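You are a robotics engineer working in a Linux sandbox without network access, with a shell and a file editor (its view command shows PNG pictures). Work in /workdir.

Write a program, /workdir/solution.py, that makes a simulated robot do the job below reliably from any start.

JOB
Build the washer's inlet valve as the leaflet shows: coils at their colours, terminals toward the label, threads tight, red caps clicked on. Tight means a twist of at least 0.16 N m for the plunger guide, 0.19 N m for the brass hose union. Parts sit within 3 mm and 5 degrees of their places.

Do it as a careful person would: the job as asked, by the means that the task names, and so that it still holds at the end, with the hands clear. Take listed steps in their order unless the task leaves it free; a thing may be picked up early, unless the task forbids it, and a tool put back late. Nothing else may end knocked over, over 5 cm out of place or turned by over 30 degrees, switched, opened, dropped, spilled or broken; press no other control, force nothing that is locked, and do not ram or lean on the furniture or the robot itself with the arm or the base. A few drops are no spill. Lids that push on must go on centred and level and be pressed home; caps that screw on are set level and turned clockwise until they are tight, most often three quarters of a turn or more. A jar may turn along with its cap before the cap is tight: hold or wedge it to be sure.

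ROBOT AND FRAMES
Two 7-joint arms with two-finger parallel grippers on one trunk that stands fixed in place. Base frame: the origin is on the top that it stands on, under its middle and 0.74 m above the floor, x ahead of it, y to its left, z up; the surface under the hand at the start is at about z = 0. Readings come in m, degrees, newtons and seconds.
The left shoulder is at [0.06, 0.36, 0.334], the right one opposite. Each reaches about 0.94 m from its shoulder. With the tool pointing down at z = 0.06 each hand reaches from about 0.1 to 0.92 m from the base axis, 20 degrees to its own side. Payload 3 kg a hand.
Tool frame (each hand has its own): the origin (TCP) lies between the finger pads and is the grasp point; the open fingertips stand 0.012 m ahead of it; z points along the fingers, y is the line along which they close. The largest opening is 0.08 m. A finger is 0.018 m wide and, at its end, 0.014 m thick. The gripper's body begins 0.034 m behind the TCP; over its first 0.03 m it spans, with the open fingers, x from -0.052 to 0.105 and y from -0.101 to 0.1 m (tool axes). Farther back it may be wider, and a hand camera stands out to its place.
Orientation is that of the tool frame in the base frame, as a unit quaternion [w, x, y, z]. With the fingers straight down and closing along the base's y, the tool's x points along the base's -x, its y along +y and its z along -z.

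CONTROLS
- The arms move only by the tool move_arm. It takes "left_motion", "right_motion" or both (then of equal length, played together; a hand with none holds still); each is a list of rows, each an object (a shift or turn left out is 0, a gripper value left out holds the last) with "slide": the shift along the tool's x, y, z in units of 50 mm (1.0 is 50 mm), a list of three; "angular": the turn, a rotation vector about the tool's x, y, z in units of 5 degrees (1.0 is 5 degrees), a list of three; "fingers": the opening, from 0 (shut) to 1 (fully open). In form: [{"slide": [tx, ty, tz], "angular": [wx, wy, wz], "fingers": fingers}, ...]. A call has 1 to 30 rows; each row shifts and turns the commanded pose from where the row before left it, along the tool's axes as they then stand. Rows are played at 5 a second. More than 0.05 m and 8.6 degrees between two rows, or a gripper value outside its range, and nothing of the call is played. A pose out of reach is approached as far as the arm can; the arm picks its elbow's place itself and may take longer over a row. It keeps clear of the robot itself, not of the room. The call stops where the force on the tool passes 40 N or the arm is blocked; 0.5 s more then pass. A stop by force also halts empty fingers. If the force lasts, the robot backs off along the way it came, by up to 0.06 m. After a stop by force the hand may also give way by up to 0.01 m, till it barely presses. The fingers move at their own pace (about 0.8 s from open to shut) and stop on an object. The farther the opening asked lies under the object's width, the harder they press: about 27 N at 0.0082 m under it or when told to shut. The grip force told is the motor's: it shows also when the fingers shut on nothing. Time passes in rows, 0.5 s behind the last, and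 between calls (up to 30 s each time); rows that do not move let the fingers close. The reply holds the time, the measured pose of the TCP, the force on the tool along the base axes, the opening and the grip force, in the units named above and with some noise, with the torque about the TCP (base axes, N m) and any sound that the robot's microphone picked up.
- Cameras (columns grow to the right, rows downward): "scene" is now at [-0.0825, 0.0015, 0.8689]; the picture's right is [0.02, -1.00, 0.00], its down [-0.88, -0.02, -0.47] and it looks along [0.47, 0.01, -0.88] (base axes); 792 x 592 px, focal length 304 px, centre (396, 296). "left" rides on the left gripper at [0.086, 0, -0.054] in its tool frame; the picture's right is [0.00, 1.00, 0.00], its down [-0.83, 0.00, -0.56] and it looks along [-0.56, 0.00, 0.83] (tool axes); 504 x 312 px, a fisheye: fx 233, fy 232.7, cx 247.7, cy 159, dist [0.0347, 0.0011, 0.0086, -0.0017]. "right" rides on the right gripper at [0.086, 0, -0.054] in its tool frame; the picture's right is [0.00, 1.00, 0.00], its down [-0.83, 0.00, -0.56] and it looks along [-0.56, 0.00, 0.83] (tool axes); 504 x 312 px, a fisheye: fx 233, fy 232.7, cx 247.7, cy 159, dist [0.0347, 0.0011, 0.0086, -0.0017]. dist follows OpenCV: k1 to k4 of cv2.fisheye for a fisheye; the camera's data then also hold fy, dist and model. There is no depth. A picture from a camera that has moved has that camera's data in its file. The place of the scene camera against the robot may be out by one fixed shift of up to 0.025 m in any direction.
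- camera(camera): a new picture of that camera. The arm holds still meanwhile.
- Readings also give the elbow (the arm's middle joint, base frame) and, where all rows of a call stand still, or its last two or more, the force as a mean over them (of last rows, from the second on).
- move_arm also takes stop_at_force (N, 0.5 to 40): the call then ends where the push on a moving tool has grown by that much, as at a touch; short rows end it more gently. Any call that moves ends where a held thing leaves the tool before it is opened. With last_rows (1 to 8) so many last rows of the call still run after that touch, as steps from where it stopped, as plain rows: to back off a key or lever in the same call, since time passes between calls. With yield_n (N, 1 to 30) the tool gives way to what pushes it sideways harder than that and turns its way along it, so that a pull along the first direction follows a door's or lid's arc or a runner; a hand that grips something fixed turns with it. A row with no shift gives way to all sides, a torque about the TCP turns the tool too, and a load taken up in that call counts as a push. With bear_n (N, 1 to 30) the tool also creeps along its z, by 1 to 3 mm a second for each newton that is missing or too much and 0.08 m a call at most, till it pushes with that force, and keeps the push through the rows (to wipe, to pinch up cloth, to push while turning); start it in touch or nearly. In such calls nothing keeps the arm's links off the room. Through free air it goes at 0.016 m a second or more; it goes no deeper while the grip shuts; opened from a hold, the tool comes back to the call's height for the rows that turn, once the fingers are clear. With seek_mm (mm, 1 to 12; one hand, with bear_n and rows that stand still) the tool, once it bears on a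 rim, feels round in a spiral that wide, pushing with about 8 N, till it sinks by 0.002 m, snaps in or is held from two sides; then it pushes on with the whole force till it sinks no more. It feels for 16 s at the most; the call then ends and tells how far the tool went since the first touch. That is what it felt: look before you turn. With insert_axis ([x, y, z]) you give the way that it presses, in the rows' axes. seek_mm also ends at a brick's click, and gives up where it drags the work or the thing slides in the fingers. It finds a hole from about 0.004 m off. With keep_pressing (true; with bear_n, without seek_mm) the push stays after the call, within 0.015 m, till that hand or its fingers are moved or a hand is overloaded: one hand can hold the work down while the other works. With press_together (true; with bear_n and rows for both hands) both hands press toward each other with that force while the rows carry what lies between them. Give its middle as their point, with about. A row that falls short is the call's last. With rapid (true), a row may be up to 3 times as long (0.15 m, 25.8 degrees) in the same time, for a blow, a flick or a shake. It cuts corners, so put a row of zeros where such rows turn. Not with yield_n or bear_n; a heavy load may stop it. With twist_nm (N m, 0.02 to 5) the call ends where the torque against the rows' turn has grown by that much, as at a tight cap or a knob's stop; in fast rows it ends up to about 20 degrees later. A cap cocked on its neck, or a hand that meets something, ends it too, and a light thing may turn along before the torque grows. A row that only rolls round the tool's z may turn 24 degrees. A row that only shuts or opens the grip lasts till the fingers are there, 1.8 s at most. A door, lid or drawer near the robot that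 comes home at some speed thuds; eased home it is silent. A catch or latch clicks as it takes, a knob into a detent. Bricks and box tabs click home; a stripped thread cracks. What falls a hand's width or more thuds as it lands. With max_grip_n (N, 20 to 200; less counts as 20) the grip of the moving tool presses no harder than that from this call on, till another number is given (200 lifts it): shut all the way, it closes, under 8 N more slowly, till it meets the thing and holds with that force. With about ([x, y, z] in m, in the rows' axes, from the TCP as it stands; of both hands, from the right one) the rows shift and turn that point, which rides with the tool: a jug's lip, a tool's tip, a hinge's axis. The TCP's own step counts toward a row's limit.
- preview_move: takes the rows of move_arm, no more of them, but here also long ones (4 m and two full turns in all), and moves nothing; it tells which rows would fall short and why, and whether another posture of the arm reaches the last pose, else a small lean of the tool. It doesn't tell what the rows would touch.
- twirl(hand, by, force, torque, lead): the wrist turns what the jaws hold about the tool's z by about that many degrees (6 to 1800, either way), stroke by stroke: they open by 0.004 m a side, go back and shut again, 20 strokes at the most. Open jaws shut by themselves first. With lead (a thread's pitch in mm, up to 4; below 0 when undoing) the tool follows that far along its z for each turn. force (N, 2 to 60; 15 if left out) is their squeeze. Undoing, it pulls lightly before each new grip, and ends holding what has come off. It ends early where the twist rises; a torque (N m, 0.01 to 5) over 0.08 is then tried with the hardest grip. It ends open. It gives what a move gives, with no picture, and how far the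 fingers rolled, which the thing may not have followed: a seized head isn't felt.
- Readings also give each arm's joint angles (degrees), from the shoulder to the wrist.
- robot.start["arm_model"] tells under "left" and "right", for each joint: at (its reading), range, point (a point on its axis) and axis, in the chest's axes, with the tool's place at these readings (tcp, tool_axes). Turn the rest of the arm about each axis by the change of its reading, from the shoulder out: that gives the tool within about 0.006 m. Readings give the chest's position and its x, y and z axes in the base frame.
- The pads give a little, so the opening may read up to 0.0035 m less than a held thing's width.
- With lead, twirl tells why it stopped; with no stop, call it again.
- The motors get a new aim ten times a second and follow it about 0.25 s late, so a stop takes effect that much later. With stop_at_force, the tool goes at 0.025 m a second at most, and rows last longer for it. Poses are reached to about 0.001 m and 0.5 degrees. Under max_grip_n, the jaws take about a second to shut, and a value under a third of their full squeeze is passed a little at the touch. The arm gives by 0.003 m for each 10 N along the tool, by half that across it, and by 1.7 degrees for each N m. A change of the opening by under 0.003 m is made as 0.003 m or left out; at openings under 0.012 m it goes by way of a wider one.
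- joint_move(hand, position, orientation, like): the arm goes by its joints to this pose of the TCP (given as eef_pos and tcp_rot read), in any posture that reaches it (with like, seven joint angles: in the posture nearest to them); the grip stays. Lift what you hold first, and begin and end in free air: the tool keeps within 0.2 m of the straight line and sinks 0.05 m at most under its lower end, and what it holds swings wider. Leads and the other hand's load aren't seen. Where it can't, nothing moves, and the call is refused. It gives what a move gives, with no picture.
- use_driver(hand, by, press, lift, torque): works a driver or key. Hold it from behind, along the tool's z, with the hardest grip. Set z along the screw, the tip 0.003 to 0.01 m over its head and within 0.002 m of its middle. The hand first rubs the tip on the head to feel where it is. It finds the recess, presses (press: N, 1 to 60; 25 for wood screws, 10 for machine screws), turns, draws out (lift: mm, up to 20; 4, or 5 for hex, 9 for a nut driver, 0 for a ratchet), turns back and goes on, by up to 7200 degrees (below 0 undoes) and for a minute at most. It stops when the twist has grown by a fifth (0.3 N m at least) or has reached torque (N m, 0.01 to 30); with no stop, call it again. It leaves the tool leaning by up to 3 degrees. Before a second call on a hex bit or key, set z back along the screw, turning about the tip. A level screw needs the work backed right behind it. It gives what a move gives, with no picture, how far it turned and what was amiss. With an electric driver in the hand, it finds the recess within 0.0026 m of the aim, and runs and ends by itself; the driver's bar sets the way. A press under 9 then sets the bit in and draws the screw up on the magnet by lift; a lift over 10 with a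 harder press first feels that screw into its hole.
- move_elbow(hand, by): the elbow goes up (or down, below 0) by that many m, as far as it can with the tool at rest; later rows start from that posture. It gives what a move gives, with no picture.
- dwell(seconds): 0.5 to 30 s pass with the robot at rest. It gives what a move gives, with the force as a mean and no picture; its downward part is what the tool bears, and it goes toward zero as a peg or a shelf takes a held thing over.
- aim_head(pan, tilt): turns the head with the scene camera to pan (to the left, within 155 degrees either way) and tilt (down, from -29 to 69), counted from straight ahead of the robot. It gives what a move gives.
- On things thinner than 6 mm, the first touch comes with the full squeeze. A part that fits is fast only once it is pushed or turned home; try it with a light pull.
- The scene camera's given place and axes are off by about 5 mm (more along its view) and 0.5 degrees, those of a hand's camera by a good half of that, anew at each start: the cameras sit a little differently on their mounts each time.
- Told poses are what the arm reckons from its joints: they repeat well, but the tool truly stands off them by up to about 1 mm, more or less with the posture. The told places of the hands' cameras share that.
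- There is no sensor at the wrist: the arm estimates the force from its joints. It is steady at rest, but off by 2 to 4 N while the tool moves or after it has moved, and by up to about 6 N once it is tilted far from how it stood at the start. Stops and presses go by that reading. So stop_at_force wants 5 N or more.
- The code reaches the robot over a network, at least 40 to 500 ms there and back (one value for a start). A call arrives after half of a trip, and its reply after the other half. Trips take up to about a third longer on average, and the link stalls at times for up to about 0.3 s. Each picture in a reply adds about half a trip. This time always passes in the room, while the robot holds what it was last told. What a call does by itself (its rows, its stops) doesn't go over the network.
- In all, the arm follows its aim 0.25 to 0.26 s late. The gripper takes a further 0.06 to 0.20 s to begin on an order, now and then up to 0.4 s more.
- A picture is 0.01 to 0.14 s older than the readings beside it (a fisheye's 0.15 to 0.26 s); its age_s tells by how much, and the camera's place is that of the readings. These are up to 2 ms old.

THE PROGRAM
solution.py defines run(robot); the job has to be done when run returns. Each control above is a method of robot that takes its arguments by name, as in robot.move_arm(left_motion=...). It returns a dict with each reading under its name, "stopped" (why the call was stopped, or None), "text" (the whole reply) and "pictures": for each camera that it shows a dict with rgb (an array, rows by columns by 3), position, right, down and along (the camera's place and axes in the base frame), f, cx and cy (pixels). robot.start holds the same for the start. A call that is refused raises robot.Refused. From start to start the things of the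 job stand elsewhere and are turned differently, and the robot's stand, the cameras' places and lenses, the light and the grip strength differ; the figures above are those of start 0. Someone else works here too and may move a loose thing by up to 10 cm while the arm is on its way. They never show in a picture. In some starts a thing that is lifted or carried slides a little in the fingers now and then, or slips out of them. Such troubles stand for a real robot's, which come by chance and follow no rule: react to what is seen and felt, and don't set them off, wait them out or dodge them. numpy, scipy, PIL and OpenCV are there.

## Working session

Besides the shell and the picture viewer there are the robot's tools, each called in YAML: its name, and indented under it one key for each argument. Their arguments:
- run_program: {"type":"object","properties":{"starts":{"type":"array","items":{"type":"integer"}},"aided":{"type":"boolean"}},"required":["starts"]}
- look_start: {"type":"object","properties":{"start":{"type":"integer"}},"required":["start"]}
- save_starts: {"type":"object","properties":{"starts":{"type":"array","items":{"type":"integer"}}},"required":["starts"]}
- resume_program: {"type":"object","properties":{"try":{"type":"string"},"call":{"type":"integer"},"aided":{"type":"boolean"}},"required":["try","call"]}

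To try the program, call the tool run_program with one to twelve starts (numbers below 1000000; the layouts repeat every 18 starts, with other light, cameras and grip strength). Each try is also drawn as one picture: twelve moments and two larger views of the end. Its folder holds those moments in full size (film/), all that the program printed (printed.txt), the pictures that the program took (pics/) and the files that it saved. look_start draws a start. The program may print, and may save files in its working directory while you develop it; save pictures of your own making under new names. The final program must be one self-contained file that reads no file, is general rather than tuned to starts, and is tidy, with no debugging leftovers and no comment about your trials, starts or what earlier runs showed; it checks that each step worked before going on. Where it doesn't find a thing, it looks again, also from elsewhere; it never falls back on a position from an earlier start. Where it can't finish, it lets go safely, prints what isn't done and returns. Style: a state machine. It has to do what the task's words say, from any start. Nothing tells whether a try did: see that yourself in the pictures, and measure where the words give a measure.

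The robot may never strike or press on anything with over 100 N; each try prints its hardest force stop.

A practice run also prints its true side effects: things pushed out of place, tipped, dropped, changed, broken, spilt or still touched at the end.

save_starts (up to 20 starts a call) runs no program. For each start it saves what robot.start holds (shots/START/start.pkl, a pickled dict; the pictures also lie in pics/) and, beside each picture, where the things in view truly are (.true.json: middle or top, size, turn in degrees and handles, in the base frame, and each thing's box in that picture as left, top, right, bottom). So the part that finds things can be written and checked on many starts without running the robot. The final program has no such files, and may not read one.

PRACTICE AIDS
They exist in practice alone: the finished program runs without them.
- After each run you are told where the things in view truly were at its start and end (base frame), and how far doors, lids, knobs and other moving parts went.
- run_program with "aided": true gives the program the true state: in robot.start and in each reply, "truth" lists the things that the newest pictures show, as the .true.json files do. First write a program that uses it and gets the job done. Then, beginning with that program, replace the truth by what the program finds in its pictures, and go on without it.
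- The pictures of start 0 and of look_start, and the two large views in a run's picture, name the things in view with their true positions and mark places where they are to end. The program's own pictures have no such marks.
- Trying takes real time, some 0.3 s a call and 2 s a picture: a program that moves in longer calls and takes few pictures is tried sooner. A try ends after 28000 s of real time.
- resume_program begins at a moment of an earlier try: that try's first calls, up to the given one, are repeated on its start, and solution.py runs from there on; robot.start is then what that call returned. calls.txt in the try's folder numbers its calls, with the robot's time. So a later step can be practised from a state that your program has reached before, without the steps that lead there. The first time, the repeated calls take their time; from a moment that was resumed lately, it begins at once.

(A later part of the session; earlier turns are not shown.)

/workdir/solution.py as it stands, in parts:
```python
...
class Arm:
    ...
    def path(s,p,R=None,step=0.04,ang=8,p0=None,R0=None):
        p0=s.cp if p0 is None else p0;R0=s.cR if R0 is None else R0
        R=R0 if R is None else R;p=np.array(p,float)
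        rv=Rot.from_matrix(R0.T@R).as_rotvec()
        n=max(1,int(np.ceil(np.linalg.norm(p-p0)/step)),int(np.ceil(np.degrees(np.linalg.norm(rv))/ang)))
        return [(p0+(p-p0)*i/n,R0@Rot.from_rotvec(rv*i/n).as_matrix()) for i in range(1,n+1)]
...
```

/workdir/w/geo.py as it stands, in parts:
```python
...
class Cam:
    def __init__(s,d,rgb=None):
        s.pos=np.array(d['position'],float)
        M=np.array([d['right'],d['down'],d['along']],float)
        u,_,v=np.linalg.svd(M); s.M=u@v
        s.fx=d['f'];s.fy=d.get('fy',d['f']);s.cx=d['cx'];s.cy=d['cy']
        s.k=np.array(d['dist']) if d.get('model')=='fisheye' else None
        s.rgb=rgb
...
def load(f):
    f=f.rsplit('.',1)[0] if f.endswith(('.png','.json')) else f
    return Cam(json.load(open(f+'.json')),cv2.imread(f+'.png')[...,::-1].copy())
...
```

```bash
mkdir -p /workdir/w/src; cd /workdir; cat > w/src/a_head.py <<'F'
"""Builds the washer's inlet valve. Lengths are in mm, angles in degrees, poses are 4 x 4 matrices."""
import itertools
from dataclasses import dataclass, field

import cv2
import numpy as np
from scipy.spatial.transform import Rotation

UP = np.array([0.0, 0.0, 1.0])


# ---------------------------------------------------------------- poses

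def turn(axis, angle):
    """The pose that turns by angle about the axis 'x', 'y' or 'z'."""
    i, j = {'x': (1, 2), 'y': (2, 0), 'z': (0, 1)}[axis]
    pose = np.eye(4)
    pose[i, i] = pose[j, j] = np.cos(np.radians(angle))
    pose[j, i] = np.sin(np.radians(angle))
    pose[i, j] = -pose[j, i]
    return pose


def shift(x=0.0, y=0.0, z=0.0):
    pose = np.eye(4)
    pose[:3, 3] = x, y, z
    return pose


def inverse(pose):
    back = np.eye(4)
    back[:3, :3] = pose[:3, :3].T
    back[:3, 3] = -pose[:3, :3].T @ pose[:3, 3]
    return back


def apply(pose, points):
    return np.asarray(points, float) @ pose[:3, :3].T + pose[:3, 3]


def nudge(step):
    """The pose of a shift step[:3] and a rotation vector step[3:]."""
    pose = shift(*step[:3])
    pose[:3, :3] = Rotation.from_rotvec(np.radians(step[3:])).as_matrix()
    return pose


def rotation_vector(pose):
    return np.degrees(Rotation.from_matrix(pose[:3, :3]).as_rotvec())


def heading(vector):
    return np.degrees(np.arctan2(vector[1], vector[0]))


def wrap(angle):
    return (angle + 180) % 360 - 180


def length(vectors):
    return np.sqrt(np.sum(np.square(vectors), axis=-1))


def apart(a, b):
    """The level distance between two poses."""
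    return length(a[:2, 3] - b[:2, 3])

F
cat > w/src/b_shape.py <<'F'

# ---------------------------------------------------------------- shapes

class Shape:
    """A rigid body made of cones and boxes, with the edges and paints that a camera sees of it."""

    def __init__(self, spacing=1.5):
        self.spacing = spacing
        self.cones, self.boxes, self.paints = [], [], []
        self.edges = np.zeros((0, 7))     # point, tangent, number of its curve
        self.skin = np.zeros((0, 4))      # point, number of its paint or -1

    def _edge(self, points, tangents):
        number = self.edges[-1, 6] + 1 if len(self.edges) else 0
        rows = np.column_stack([points, np.broadcast_to(tangents, points.shape), np.full(len(points), number)])
        self.edges = np.vstack([self.edges, rows])

    def patch(self, points, paint):
        if paint and paint not in self.paints:
            self.paints.append(paint)
        points = np.reshape(points, (-1, 3))
        number = self.paints.index(paint) if paint else -1
        self.skin = np.vstack([self.skin, np.column_stack([points, np.full(len(points), number)])])
        return self

    @staticmethod
    def _circle(radius, z, at, spacing):
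        count = 4 * int(np.ceil(max(radius, 0.1) * np.pi / 2 / spacing))
        angle = (np.arange(count) + 0.5) * 2 * np.pi / count
        cos, sin = np.cos(angle), np.sin(angle)
        return (np.column_stack([at[0] + radius * cos, at[1] + radius * sin, np.full(count, z)]),
                np.column_stack([-sin, cos, 0 * cos]))

    def _between(self, low, high, spacing):
        count = max(1, int(round((high - low) / spacing)))
        return low + (np.arange(count) + 0.5) * (high - low) / count

    def ring(self, radius, z, at=(0, 0), paint=None):
        """A level circular edge, and the paint seen within it."""
        self._edge(*self._circle(radius, z, at, min(self.spacing, radius / 2.5)))
        if paint:
            self.patch(self._circle(radius / 2, z, at, radius / 3)[0], paint)
        return self

    def line(self, start, end):
        start, end = np.array(start, float), np.array(end, float)
        size = length(end - start)
        self._edge(start + np.outer(self._between(0, size, self.spacing), end - start) / size, (end - start) / size)
        return self

    def frame(self, x, y, z, corner=0):
        """A level rectangle of edges, without its rounded corners."""
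        for side in x:
            self.line((side, y[0] + corner, z), (side, y[1] - corner, z))
        for side in y:
            self.line((x[0] + corner, side, z), (x[1] - corner, side, z))
        return self

    def cone(self, radius, z, paint=None, at=(0, 0), rims=(0, 1)):
        """A solid of revolution between two heights; rims names the ends that show as edges."""
        radius = np.broadcast_to(radius, 2).astype(float)
        self.cones.append((*at, *radius, *z))
        for end in rims:
            self.ring(radius[end], z[end], at)
        for height in self._between(*z, 2.5 * self.spacing):
            self.patch(self._circle(np.interp(height, z, radius), height, at, 2.5 * self.spacing)[0], paint)
        for end in (0, 1):
            self.patch(self._circle(radius[end], z[end], at, 2.5 * self.spacing)[0], None)
        return self

    def box(self, x, y, z, paint=None, corner=0, edges='top'):
        """A solid box; edges is None, 'top' or 'all'."""
        spans = np.array([x, y, z], float)
        self.boxes.append(spans)
        if edges:
            self.frame(x, y, z[1], corner)
        if edges == 'all':
            self.frame(x, y, z[0], corner)
            for u, v in itertools.product(x, y):
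                self.line((u, v, z[0] + corner), (u, v, z[1] - corner))
        inner = [self._between(*span, 3 * self.spacing) for span in spans]
        for ends in itertools.product((False, True), repeat=3):
            if any(ends):
                grid = [span if end else steps for span, steps, end in zip(spans, inner, ends)]
                self.patch(list(itertools.product(*grid)), paint if sum(ends) == 1 else None)
        return self

    def outline(self, eye):
        """All edges that may show from eye, the cones' silhouettes among them."""
        rows = [self.edges]
        for number, (x, y, r0, r1, z0, z1) in enumerate(self.cones):
            slope = (r1 - r0) / (z1 - z0)
            away = np.hypot(eye[0] - x, eye[1] - y)
            share = (r0 + slope * (eye[2] - z0)) / max(away, 1e-6)
            if abs(share) < 1 and z1 - z0 >= 3:
                z = self._between(z0 + 0.5, z1 - 0.5, self.spacing)
                radius = r0 + slope * (z - z0)
                for side in (-1, 1):
                    angle = np.arctan2(eye[1] - y, eye[0] - x) + side * np.arccos(share)
                    cos, sin = np.cos(angle), np.sin(angle)
                    row = np.empty((len(z), 7))
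                    row[:, 0], row[:, 1], row[:, 2] = x + radius * cos, y + radius * sin, z
                    row[:, 3:] = slope * cos, slope * sin, 1, -1 - number
                    rows.append(row)
        return np.vstack(rows)

    def hides(self, points, eye, swell=-0.35):
        """Which points lie behind or in the shape, swollen by so much, as seen from eye."""
        ray = eye - points
        ray = np.where(np.abs(ray) < 1e-9, 1e-9, ray)
        hidden = np.zeros(len(points), bool)
        for spans in self.boxes:
            a, b = (spans[:, 0] - swell - points) / ray, (spans[:, 1] + swell - points) / ray
            hidden |= np.maximum(np.minimum(a, b).max(1), 0) < np.minimum(np.maximum(a, b).min(1), 1)
        level = np.sum(ray[:, :2] ** 2, axis=1)
        for x, y, r0, r1, z0, z1 in self.cones:
            a, b = (z0 - swell - points[:, 2]) / ray[:, 2], (z1 + swell - points[:, 2]) / ray[:, 2]
            first, last = np.maximum(np.minimum(a, b), 0), np.minimum(np.maximum(a, b), 1)
            dx, dy = points[:, 0] - x, points[:, 1] - y
            t = np.clip(-(dx * ray[:, 0] + dy * ray[:, 1]) / level, first, last)
            radius = r0 + (r1 - r0) * (points[:, 2] + t * ray[:, 2] - z0) / (z1 - z0)
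            hidden |= (first < last) & (np.hypot(dx + t * ray[:, 0], dy + t * ray[:, 1]) < radius + swell)
        return hidden


@dataclass(eq=False)
class Thing:
    shape: Shape
    pose: np.ndarray

    def hides(self, points, eye, swell=0.5):
        back = inverse(self.pose)
        return self.shape.hides(apply(back, points), apply(back, eye), swell)

F
cat > w/src/c_models.py <<'F'

SEAT_Y = (58.0, 0.0, -58.0)
POST_Y = (102.0, -102.0)
INLET_X = -62.0


def valve_shape():
    """The valve's body on its board: the origin is on the bench under the middle seat, the label lies toward -x."""
    shape = Shape(2.0)
    shape.box((-98, 52), (-125, 125), (0, 12), 'dark', corner=5)
    shape.box((-95, -83), (-109, 109), (11, 12.4), 'light')
    shape.box((-18, 18), (-110, 110), (12, 38), 'light', edges=None)
    shape.box((-60, -18), (-12.5, 12.5), (12, 30), 'light', edges=None)
    shape.cone(13.3, (12, 52), 'light', (INLET_X, 0), rims=(1,)).ring(9.8, 52, (INLET_X, 0))
    for y in SEAT_Y:
        shape.cone(13, (38, 49.5), 'light', (0, y)).ring(11, 49.5, (0, y))
        shape.box((18, 44), (y - 6, y + 6), (19, 31), edges=None)
    for y in POST_Y:
        shape.cone(5.8, (38, 89), 'light', (0, y)).cone(3.5, (89, 105), 'light', (0, y), rims=(1,))
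    for x, y in itertools.product((-90.5, 44.5), (-118, 118)):
        shape.ring(3.7, 13, (x, y))
    return shape

F
cat > w/src/d_view.py <<'F'

# ---------------------------------------------------------------- seeing

def ramp(value, zero, one):
    return np.clip((value - zero) / (one - zero), 0, 1)


class View:
    """A picture with its camera. mount is the camera's true pose in its told one; covers are things that block it."""

    def __init__(self, picture, mount=None, covers=()):
        axes = np.array([picture['right'], picture['down'], picture['along']], float).T
        self.told = shift(*np.array(picture['position']) * 1000)
        self.told[:3, :3] = Rotation.from_matrix(axes).as_matrix()
        self.remount(np.eye(4) if mount is None else mount)
        self.covers = list(covers)
        self.focal = np.array([picture['f'], picture.get('fy', picture['f'])])
        self.centre = np.array([picture['cx'], picture['cy']])
        self.dist = np.array(picture['dist']) if picture.get('model') == 'fisheye' else None
        self.rgb = np.asarray(picture['rgb'])
        self.size = np.array(self.rgb.shape[1::-1])
        self._maps = {}

    def remount(self, mount):
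        self.pose = self.told @ mount
        self.eye = self.pose[:3, 3]

    def pixels(self, local):
        """Where points given in the camera's axes show."""
        off = np.hypot(local[..., 0], local[..., 1]) + 1e-9
        if self.dist is None:
            scale = 1 / np.maximum(local[..., 2], 1e-3)
        else:
            angle = np.arctan2(off, local[..., 2])
            scale = angle * (1 + angle ** 2 * np.polyval(self.dist[::-1], np.minimum(angle, 1.4) ** 2)) / off
        return local[..., :2] * scale[..., None] * self.focal + self.centre

    def project(self, points):
        return self.pixels((np.asarray(points, float) - self.eye) @ self.pose[:3, :3])

    def shows(self, pixels, border=3):
        inside = np.all((pixels >= border) & (pixels <= self.size - 1 - border), axis=-1)
        return inside if self.dist is None else inside & (length(pixels - self.centre) < 1.15 * self.focal[0])

    def map(self, name):
        """A picture derived from this one: 'tone', 'grain' or the likeness to a paint."""
        if name not in self._maps:
            self._maps[name] = self._derive(name).astype(np.float32)
        return self._maps[name]

    def _derive(self, name):
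        if name == 'tone':
            return np.log(cv2.GaussianBlur(self.rgb.astype(np.float32), (0, 0), 0.6) + 25)
        if name == 'grain':
            gx, gy = (cv2.Scharr(self.map('tone'), cv2.CV_32F, *order, scale=1 / 32) for order in ((1, 0), (0, 1)))
            xx, yy, xy = (cv2.GaussianBlur((a * b).mean(2), (0, 0), 0.6) for a, b in ((gx, gx), (gy, gy), (gx, gy)))
            return np.dstack([xx - yy, 2 * xy]) / (xx + yy + 0.025 ** 2)[..., None]
        tone = self.map('tone').mean(2)
        lighter = tone - cv2.GaussianBlur(tone, (0, 0), 15)
        if name == 'light':
            return ramp(lighter, -0.1, 0.25)
        if name == 'dark':
            return ramp(lighter, 0.1, -0.25)

    def sample(self, name, pixels):
        pixels = np.asarray(pixels, np.float32)
        grid = pixels.reshape(len(pixels), -1, 2)
        values = cv2.remap(self.map(name), grid, None, cv2.INTER_LINEAR, borderMode=cv2.BORDER_REPLICATE)
        return values.reshape(pixels.shape[:-1] + values.shape[2:])

    def visible(self, thing, rows, others):
        """The rows (points first) of a thing that show, with their pixels."""
        rows = rows[~thing.shape.hides(rows[:, :3], apply(inverse(thing.pose), self.eye))]
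        points = apply(thing.pose, rows[:, :3])
        pixels = self.project(points)
        keep = self.shows(pixels)
        for other in others:
            keep &= ~other.hides(points, self.eye)
        return rows[keep], pixels[keep]

    def edges(self, thing, others=()):
        """The visible edge rows of a thing, with their pixels and their normals in the picture."""
        rows, pixels = self.visible(thing, thing.shape.outline(apply(inverse(thing.pose), self.eye)), others)
        along = self.project(apply(thing.pose, rows[:, :3] + 0.1 * rows[:, 3:6])) - pixels
        return rows, pixels, along[:, ::-1] * (1, -1) / (length(along)[:, None] + 1e-9)

    def template(self, thing, others=(), most=None):
        """What a thing would show: pixels of edges with their doubled normals, and pixels of paints."""
        _, pixels, normals = self.edges(thing, others)
        double = np.column_stack([normals[:, 0] ** 2 - normals[:, 1] ** 2, 2 * normals[:, 0] * normals[:, 1]])
        skin, spots = self.visible(thing, thing.shape.skin[thing.shape.skin[:, 3] >= 0], others)
        step = 1 + len(pixels) // most if most else 1
        paints = [(paint, spots[skin[:, 3] == number]) for number, paint in enumerate(thing.shape.paints)]
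        paints = [(paint, at[::1 + 3 * len(at) // most if most else 1]) for paint, at in paints if len(at)]
        return pixels[::step], double[::step], paints

    def match(self, template, offsets):
        """How well a template's edges and paints agree with the picture at each offset, from 0 to 1."""
        pixels, double, paints = template
        if len(pixels) < 8:
            return np.zeros(len(offsets)), np.zeros(len(offsets))
        edge = np.einsum('npk,pk->n', self.sample('grain', offsets[:, None] + pixels), double) / len(pixels)
        paint = [self.sample(name, offsets[:, None] + at).mean(1) for name, at in paints]
        return edge, np.mean(paint, axis=0) if paint else np.ones(len(offsets))


def scan(view, shape, attitude, low, high, step, tile):
    """Scores a shape at every level place between two corners. Gives the places and their scores."""
    xs, ys = (np.arange(a, b + step / 2, step) for a, b in zip(low, high))
    places = np.dstack([*np.meshgrid(xs, ys, indexing='ij'), np.zeros((len(xs), len(ys)))])
    scores = np.full(places.shape[:2], np.nan)
    anchor = apply(attitude, shape.skin[:, :3].mean(0))
    anchors = view.project(places + anchor)
    shown = view.shows(anchors, 8)
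    cells = max(1, int(tile / step))
    for i, j in itertools.product(range(0, len(xs), cells), range(0, len(ys), cells)):
        block = np.s_[i:i + cells, j:j + cells]
        if shown[block].any():
            middle = places[block][shown[block]].mean(0)
            template = view.template(Thing(shape, shift(*middle) @ attitude), most=90)
            edge, paint = view.match(template, anchors[block][shown[block]] - view.project(middle + anchor))
            scores[block][shown[block]] = edge * paint
    return places, scores

F
cat > w/build.sh <<'F'
cd /workdir; cat w/src/*.py > w/sol.py; if [ -n "$1" ]; then cat w/sol.py $1 > solution.py; fi
F
cat > w/dev.py <<'F'
import sys,json,glob,time,pickle,os
sys.path.insert(0,'/workdir/w')
os.system('bash /workdir/w/build.sh')
from sol import *
import sol
np.set_printoptions(suppress=True,precision=2,linewidth=170)
def pic(f):
    f=f.rsplit('.',1)[0] if f.endswith(('.png','.json')) else f
    d=json.load(open(f+'.json'));d['rgb']=cv2.imread(f+'.png')[...,::-1].copy();return d
def draw(view,things,others=(),s=2,crop=None,gain=None,flip=True,col=(0,255,255)):
    im=view.rgb[...,::-1].astype(np.float32)
    if crop is not None:
        c=view.project(crop[0]).astype(int);r=crop[1]
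        im=cv2.getRectSubPix(im,(2*r+1,2*r+1),(float(c[0]),float(c[1])));o=c-r
    else: o=np.zeros(2)
    g=gain or 230/np.percentile(im,98)
    im=cv2.resize(np.clip(im*g,0,255).astype(np.uint8),None,fx=s,fy=s,interpolation=cv2.INTER_CUBIC)
    for t in things:
        _,px,_=view.edges(t,others)
        for p in ((px-o+0.5)*s-0.5): cv2.circle(im,(int(round(p[0])),int(round(p[1]))),0 if s<5 else 1,col,-1)
    return im[::-1,::-1].copy() if flip and view.dist is not None else im
def tile(ims,cols):
    h=max(i.shape[0] for i in ims);w=max(i.shape[1] for i in ims)
    t=[np.pad(i,((0,h-i.shape[0]+2),(0,w-i.shape[1]+2),(0,0))) for i in ims]
    while len(t)%cols: t.append(t[0]*0)
    return np.vstack([np.hstack(t[i:i+cols]) for i in range(0,len(t),cols)])
def label(im,t): cv2.putText(im,str(t),(3,13),0,0.45,(0,0,255),1);return im
F
cat > w/t1.py <<'F'
from dev import *
V=valve_shape()
for s in range(18):
    v=View(pic(f'shots/{s}/pics/000_scene'));t=time.time()
    best=[]
    for yaw in (-6,0,6):
        P,S=scan(v,V,turn('z',yaw),(200,-750),(600,750),3,100)
        S=np.nan_to_num(S);i=np.unravel_index(S.argmax(),S.shape)
        S2=S.copy();S2[length(P-P[i])<50]=0
        best.append((round(S[i],2),yaw,P[i][:2].tolist(),round(S2.max(),2)))
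    print(s,max(best),round(time.time()-t,1))
F
cd /workdir; PYTHONPATH=w python3 w/t1.py
```

```text
Traceback (most recent call last):
  File "/workdir/w/t1.py", line 1, in <module>
    from dev import *
  File "/workdir/w/dev.py", line 4, in <module>
    from sol import *
  File "/workdir/w/sol.py", line 5, in <module>
    import cv2
ModuleNotFoundError: No module named 'cv2'
```

```bash
cd /workdir; echo $PYTHONPATH; python3 w/t1.py
```

```text
0 (np.float64(0.41), 0, [362.0, -9.0], np.float64(0.16)) 3.0
1 (np.float64(0.48), 0, [350.0, 15.0], np.float64(0.17)) 2.7
2 (np.float64(0.39), 0, [362.0, -54.0], np.float64(0.18)) 2.9
3 (np.float64(0.37), 0, [362.0, -90.0], np.float64(0.15)) 3.0
4 (np.float64(0.42), 0, [389.0, 15.0], np.float64(0.19)) 2.9
5 (np.float64(0.5), 0, [359.0, -12.0], np.float64(0.17)) 3.0
6 (np.float64(0.51), 0, [356.0, 9.0], np.float64(0.16)) 3.7
7 (np.float64(0.45), 0, [353.0, 18.0], np.float64(0.16)) 3.2
8 (np.float64(0.38), 0, [383.0, 12.0], np.float64(0.14)) 2.9
9 (np.float64(0.41), 0, [359.0, -15.0], np.float64(0.17)) 2.7
10 (np.float64(0.4), 0, [383.0, 93.0], np.float64(0.17)) 2.8
11 (np.float64(0.45), 0, [353.0, -6.0], np.float64(0.16)) 4.0
12 (np.float64(0.49), 0, [371.0, -18.0], np.float64(0.2)) 3.1
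13 (np.float64(0.44), 0, [389.0, 3.0], np.float64(0.17)) 4.1
14 (np.float64(0.43), 0, [362.0, 18.0], np.float64(0.18)) 4.8
15 (np.float64(0.19), 0, [599.0, 24.0], np.float64(0.18)) 2.8
16 (np.float64(0.31), 0, [374.0, -489.0], np.float64(0.15)) 2.6
17 (np.float64(0.42), 0, [389.0, 9.0], np.float64(0.15)) 2.9
```

```bash
cd /workdir; python3 - <<'F'
import re
p='w/src/d_view.py';s=open(p).read()
s=s.replace('''        if name == 'tone':
''','''        if name == 'rgb':
            return self.rgb
        if name == 'tone':
''')
s=s.replace('''

def scan(''','''
    def trace(self, thing, others, reach):
        """Pairs each edge point of a thing with the picture's edge within reach pixels across it.

        Gives the edge rows, the pixels found, the normals and a weight for each."""
        rows, pixels, normals = self.edges(thing, others)
        if not len(rows):
            return rows, pixels, normals, np.zeros(0)
        steps = np.arange(-np.ceil(reach) - 1, np.ceil(reach) + 1.1, 0.5)
        across = pixels[:, None] + steps[:, None] * normals[:, None]
        along = 0.7 * normals[:, None, ::-1] * (1, -1)
        colour = sum(self.sample('rgb', across + side * along) for side in (-1, 0, 1)) / 3
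        slope = length(colour[:, 2:] - colour[:, :-2])
        before, here, after = slope[:, :-2], slope[:, 1:-1], slope[:, 2:]
        offset = steps[2:-2] + 0.25 * np.clip((before - after) / np.minimum(before - 2 * here + after, -1e-6), -1, 1)
        contrast = here / (colour.mean((1, 2))[:, None] + 25)
        merit = np.sqrt(contrast) * np.exp(-(offset / reach) ** 2) * (here >= before) * (here >= after)
        best = np.arange(len(rows)), merit.argmax(1)
        weight = (merit[best] > 0) * contrast[best] ** 2 / (contrast[best] ** 2 + 0.1 ** 2)
        return rows, pixels + offset[best][:, None] * normals, normals, weight


def fit(thing, views, spread, others=(), reaches=(3, 2, 1.2, 1.2), mount=None):
    """Moves a thing onto its edges in the views.

    spread tells how far it is likely to be off along and about the base axes. With mount, the camera's mount is fitted
    too, and given back."""
    spread = np.concatenate([spread, [3, 3, 3, 0.4, 0.4, 0.4] if mount is not None else np.zeros(6)])
    free, step = np.flatnonzero(spread), np.zeros(12)
    start, pivot = thing.pose, shift(*thing.pose[:3, 3])

    def place(step):
        thing.pose = pivot @ nudge(step[:6]) @ inverse(pivot) @ start
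        if mount is not None:
            for view in views:
                view.remount(mount @ nudge(step[6:]))

    def errors(step):
        place(step)
        return np.concatenate([np.sum((view.project(apply(thing.pose, rows[:, :3])) - found) * normals, axis=1)
                               for view, (rows, found, normals, _) in zip(views, traces)])

    for reach in reaches:
        traces = [view.trace(thing, [*others, *view.covers], reach) for view in views]
        weight = np.concatenate([trace[3] for trace in traces])
        error = errors(step)
        slopes = np.column_stack([(errors(step + 0.01 * np.eye(12)[k]) - error) / 0.01 for k in free])
        change = np.zeros(len(free))
        for _ in range(6):
            weighted = slopes.T * weight / (1 + ((error + slopes @ change) / (0.5 * reach)) ** 2)
            change = -np.linalg.solve(weighted @ slopes + np.diag(spread[free] ** -2.0),
                                      weighted @ error + step[free] / spread[free] ** 2)
        step[free] += change
        place(step)
    return None if mount is None else mount @ nudge(step[6:])


def scan(''')
open(p,'w').write(s)
F
cat > w/src/e_room.py <<'F'

# ---------------------------------------------------------------- room to move

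DOWN = turn('y', 180)
LENS = np.array([86.0, 0.0, -54.0])
LENS_AXIS = np.array([-0.56, 0.0, 0.83])


def tool_pose(point, yaw=0.0, tilt=0.0):
    """The tool pointing down; a positive tilt swings the fingers toward the side of the hand's camera."""
    return shift(*point) @ turn('z', yaw) @ turn('y', tilt) @ DOWN


def fingers_shape(opening):
    shape = Shape(1.0)
    for side in (-1, 1):
        for inner, outer, z in ((0, 14.5, (3, 12)), (0, 17, (-5, 3)), (5, 21.5, (-14, -5)), (8, 27, (-34, -14))):
            shape.box((-9, 9), sorted(side * (opening / 2 + np.array([inner, outer]))), z, edges=None)
    return shape


def palm_shape():
    shape = Shape(2.0)
    for x, y, z in (((-20, 20), 102, (-60, -34)), ((-30, 30), 102, (-110, -60)), ((-52, -20), 18, (-90, -45)),
                    ((70, 105), 13, (-80, -46)), ((20, 80), 9, (-100, -66))):
        shape.box(x, (-y, y), z, edges=None)
    return shape.cone(52, (-200, -110), rims=())


PALM = palm_shape().skin[:, :3]


def hand_points(opening):
    return np.vstack([PALM, fingers_shape(opening).skin[:, :3]])


class Relief:
    """The height of everything on the bench, on a grid of 1 mm, also grown sideways by a margin."""
    ORIGIN, SIZE = np.array([-100, -1100]), (900, 2200)

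    def __init__(self, things, wall=None):
        self.grids = {0: np.zeros(self.SIZE, np.float32)}
        for thing in things:
            solids = [list(itertools.product(*spans)) for spans in thing.shape.boxes]
            solids += [np.vstack([Shape.circle(r0, z0, (x, y), 2)[0], Shape.circle(r1, z1, (x, y), 2)[0]])
                       for x, y, r0, r1, z0, z1 in thing.shape.cones]
            for solid in solids:
                self._raise(apply(thing.pose, solid))
        if wall is not None:
            x, y = np.ogrid[:self.SIZE[0], :self.SIZE[1]]
            behind = (x + self.ORIGIN[0] - wall[0, 3]) * wall[0, 0] + (y + self.ORIGIN[1] - wall[1, 3]) * wall[1, 0]
            np.maximum(self.grids[0], np.clip(behind * LEAFLET_SLOPE, 0, LEAFLET_HEIGHT), out=self.grids[0])

    def _raise(self, corners):
        cells = corners[:, :2] - self.ORIGIN
        low = np.clip(np.floor(cells.min(0)).astype(int), 0, self.SIZE)
        high = np.clip(np.ceil(cells.max(0)).astype(int) + 1, 0, self.SIZE)
        part = self.grids[0][low[0]:high[0], low[1]:high[1]]
        if part.size:
            mask = np.zeros(part.shape, np.uint8)
            cv2.fillConvexPoly(mask, cv2.convexHull(np.round((cells - low)[:, ::-1] * 16).astype(np.int32)), 1, shift=4)
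            np.maximum(part, mask * corners[:, 2].max(), out=part)

    def height(self, points, margin=0):
        if margin not in self.grids:
            disc = cv2.getStructuringElement(cv2.MORPH_ELLIPSE, (2 * margin + 1, 2 * margin + 1))
            self.grids[margin] = cv2.dilate(self.grids[0], disc)
        cells = np.clip(np.round(points[..., :2] - self.ORIGIN).astype(int), 0, np.array(self.SIZE) - 1)
        return self.grids[margin][cells[..., 0], cells[..., 1]]

    def gap(self, points, margin=0):
        """How far the points could sink before one of them touches."""
        return np.min(points[..., 2] - self.height(points, margin))

F
sed -i 's/_circle(/circle(/g' w/src/b_shape.py
cat >> w/src/c_models.py <<'F'

LEAFLET_SLOPE, LEAFLET_HEIGHT = np.tan(np.radians(60)), 270
F
cat > w/src/f_arm.py <<'F'

# ---------------------------------------------------------------- the arms

class Trouble(Exception):
    """A step did not go as planned."""


class Arm:
    NEAREST, FARTHEST = 275, 790      # the wrist's level distance from the shoulder that the arm works in
    WRIST = np.array([0.0, 0.0, -207.0])

    def __init__(self, robot, side):
        self.robot, self.side = robot, side
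        self.sign = 1 if side == 'left' else -1
        self.shoulder = np.array([60.0, 360.0 * self.sign])
        self.reading = robot.start
        self.mount = None

    def call(self, control, **arguments):
        self.reading = getattr(self.robot, control)(**arguments)
        return self.reading

    @property
    def pose(self):
        w, x, y, z = self.reading[f'{self.side}_tcp_rot']
        pose = shift(*np.array(self.reading[f'{self.side}_eef_pos']) * 1000)
        pose[:3, :3] = Rotation.from_quat([x, y, z, w]).as_matrix()
        return pose

    @property
    def opening(self):
        return self.reading[f'{self.side}_gripper_width'] * 1000

    def look(self):
        picture = self.call('camera', camera=self.side)['pictures'][self.side]
        return View(picture, self.mount, [Thing(fingers_shape(self.opening), self.pose)])

    def spoke(self, pose):
        """The level way from the shoulder to the wrist."""
        return apply(pose, self.WRIST)[:2] - self.shoulder

    def split(self, pose):
        """A pose's yaw, counted the way the last joint can turn, and its lean as a rotation vector."""
        _, _, z, w = Rotation.from_matrix((pose @ DOWN)[:3, :3]).as_quat()
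        middle = heading(self.spoke(pose)) - 45 * self.sign
        yaw = middle + wrap(np.degrees(2 * np.arctan2(z, w)) - middle)
        return yaw, rotation_vector(turn('z', -yaw) @ pose @ DOWN)

    def strain(self, pose):
        """From 0 for an easy pose to 1 at the limit of what the arm is likely to reach."""
        spoke = self.spoke(pose)
        roll = abs(self.split(pose)[0] - heading(spoke) + 45 * self.sign)
        return max(0, (roll - 100) / 50, (self.NEAREST + 30 - length(spoke)) / 30,
                   (length(spoke) - self.FARTHEST + 60) / 60)

    def line(self, start, goal, step=45.0, angle=8.0):
        """The poses along the straight way from start to goal."""
        (yaw0, lean0), (yaw1, lean1) = self.split(start), self.split(goal)
        way = goal[:3, 3] - start[:3, 3]
        count = int(np.ceil(max(1e-3, length(way) / step, np.hypot(yaw1 - yaw0, length(lean1 - lean0)) / angle)))
        return [shift(*start[:3, 3] + share * way) @ turn('z', yaw0 + share * (yaw1 - yaw0))
                @ nudge([0, 0, 0, *lean0 + share * (lean1 - lean0)]) @ DOWN
                for share in np.arange(1, count + 1) / count]

    def route(self, start, goal, relief, points, lowest=0.0):
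        """Up, across and down to goal, so that the points, which ride with the tool, pass over everything."""
        across, ends = [], min(length(self.spoke(start)), length(self.spoke(goal)), self.NEAREST + 10)
        for pose in self.line(start, goal, 15, 4)[:-1]:
            spoke = self.spoke(pose)
            across.append(shift(*spoke * max(0, ends / length(spoke) - 1)) @ pose)
        across = [start, *across, goal]
        level = max(lowest, *(pose[2, 3] + 12 - relief.gap(apply(pose, points), 9) for pose in across))
        stops = [shift(z=max(0, level - pose[2, 3])) @ pose for pose in across[:-1:2] + [goal]]
        poses = [start]
        for stop in stops + [goal]:
            if np.abs(stop - poses[-1]).max() > 1e-3:
                poses += self.line(poses[-1], stop, 45, 8.4)
        return poses[1:]

    def rows(self, poses, opening=None):
        rows, last = [], self.pose
        for pose in poses:
            step = inverse(last) @ pose
            rows.append({'slide': (step[:3, 3] / 50).tolist(), 'angular': (rotation_vector(step) / 5).tolist()})
            if opening is not None:
                rows[-1]['fingers'] = float(np.clip(opening / 80, 0, 1))
            last = pose
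        return rows

    def follow(self, poses, opening=None, **options):
        """Plays the poses. Gives why it was stopped, or None."""
        rows = self.rows(poses, opening)
        for first in range(0, len(rows), 30):
            if self.call('move_arm', **{f'{self.side}_motion': rows[first:first + 30]}, **options)['stopped']:
                return self.reading['stopped']
        return None

F
cat > w/r_data.py <<'F'

def viewpoint(arm,target,distance,yaw,tilt):
    pose=tool_pose((0,0,0),yaw,tilt)
    return shift(*np.array(target)-apply(pose,LENS+distance*(LENS_AXIS+np.array([0.1,0,0.05]))))@pose
def run(robot):
    L,R=Arm(robot,'left'),Arm(robot,'right');V=valve_shape();rel=Relief([]);H=hand_points(80)
    def go(A,g,low=0):
        p=A.route(A.pose,g,rel,H,low);st=A.follow(p+[g,g],80)
        if st or length(A.pose[:3,3]-g[:3,3])>4: print('SHORT',A.side,g[:3,3].round(),A.pose[:3,3].round(),st,A.reading[A.side+'_joint angles'])
    def find(pic):
        P,S=scan(View(pic),V,np.eye(4),(200,-750),(600,750),3,100);S=np.nan_to_num(S);i=np.unravel_index(S.argmax(),S.shape);return S[i],P[i]
    go(L,tool_pose((330,620,330),40))
    sc,v=find(robot.start['pictures']['scene'])
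    if sc<0.28:
        go(R,tool_pose((420,-50,380),40));sc,v=find(robot.camera(camera='scene')['pictures']['scene'])
    print('valve',sc,v)
    for k,(dx,dy,z) in enumerate([(0,0,200),(10,45,160),(20,-45,160),(40,0,160),(-10,0,150)]):
        mid=heading(v[:2]-R.shoulder)+45
        yaw=mid+[-130,-65,0,65,130][k]
        go(R,tool_pose((v[0]+dx,v[1]+dy,z),yaw),200 if k==0 else 0);R.look()
    for dx,dy in [(-130,240),(40,240),(40,-240),(-130,-240)]:
        t=np.array([v[0]+dx,v[1]+dy,0]);c=[]
        for yaw in range(-180,180,15):
            for tilt in (0,15):
                g=viewpoint(R,t,250,yaw,tilt)
                if R.strain(g)<0.5 and g[0,3]<470 and length(g[:2,3]-L.shoulder)>250: c.append((abs(R.split(g)[0]-R.split(R.pose)[0])+apart(g,R.pose)+tilt*3,yaw,tilt,g))
        g=min(c,key=lambda x:x[0])[3];go(R,g);R.look()
    robot.camera(camera='scene')
F
bash w/build.sh w/r_data.py; python3 -c "import solution"
```

```text
(no output)
```

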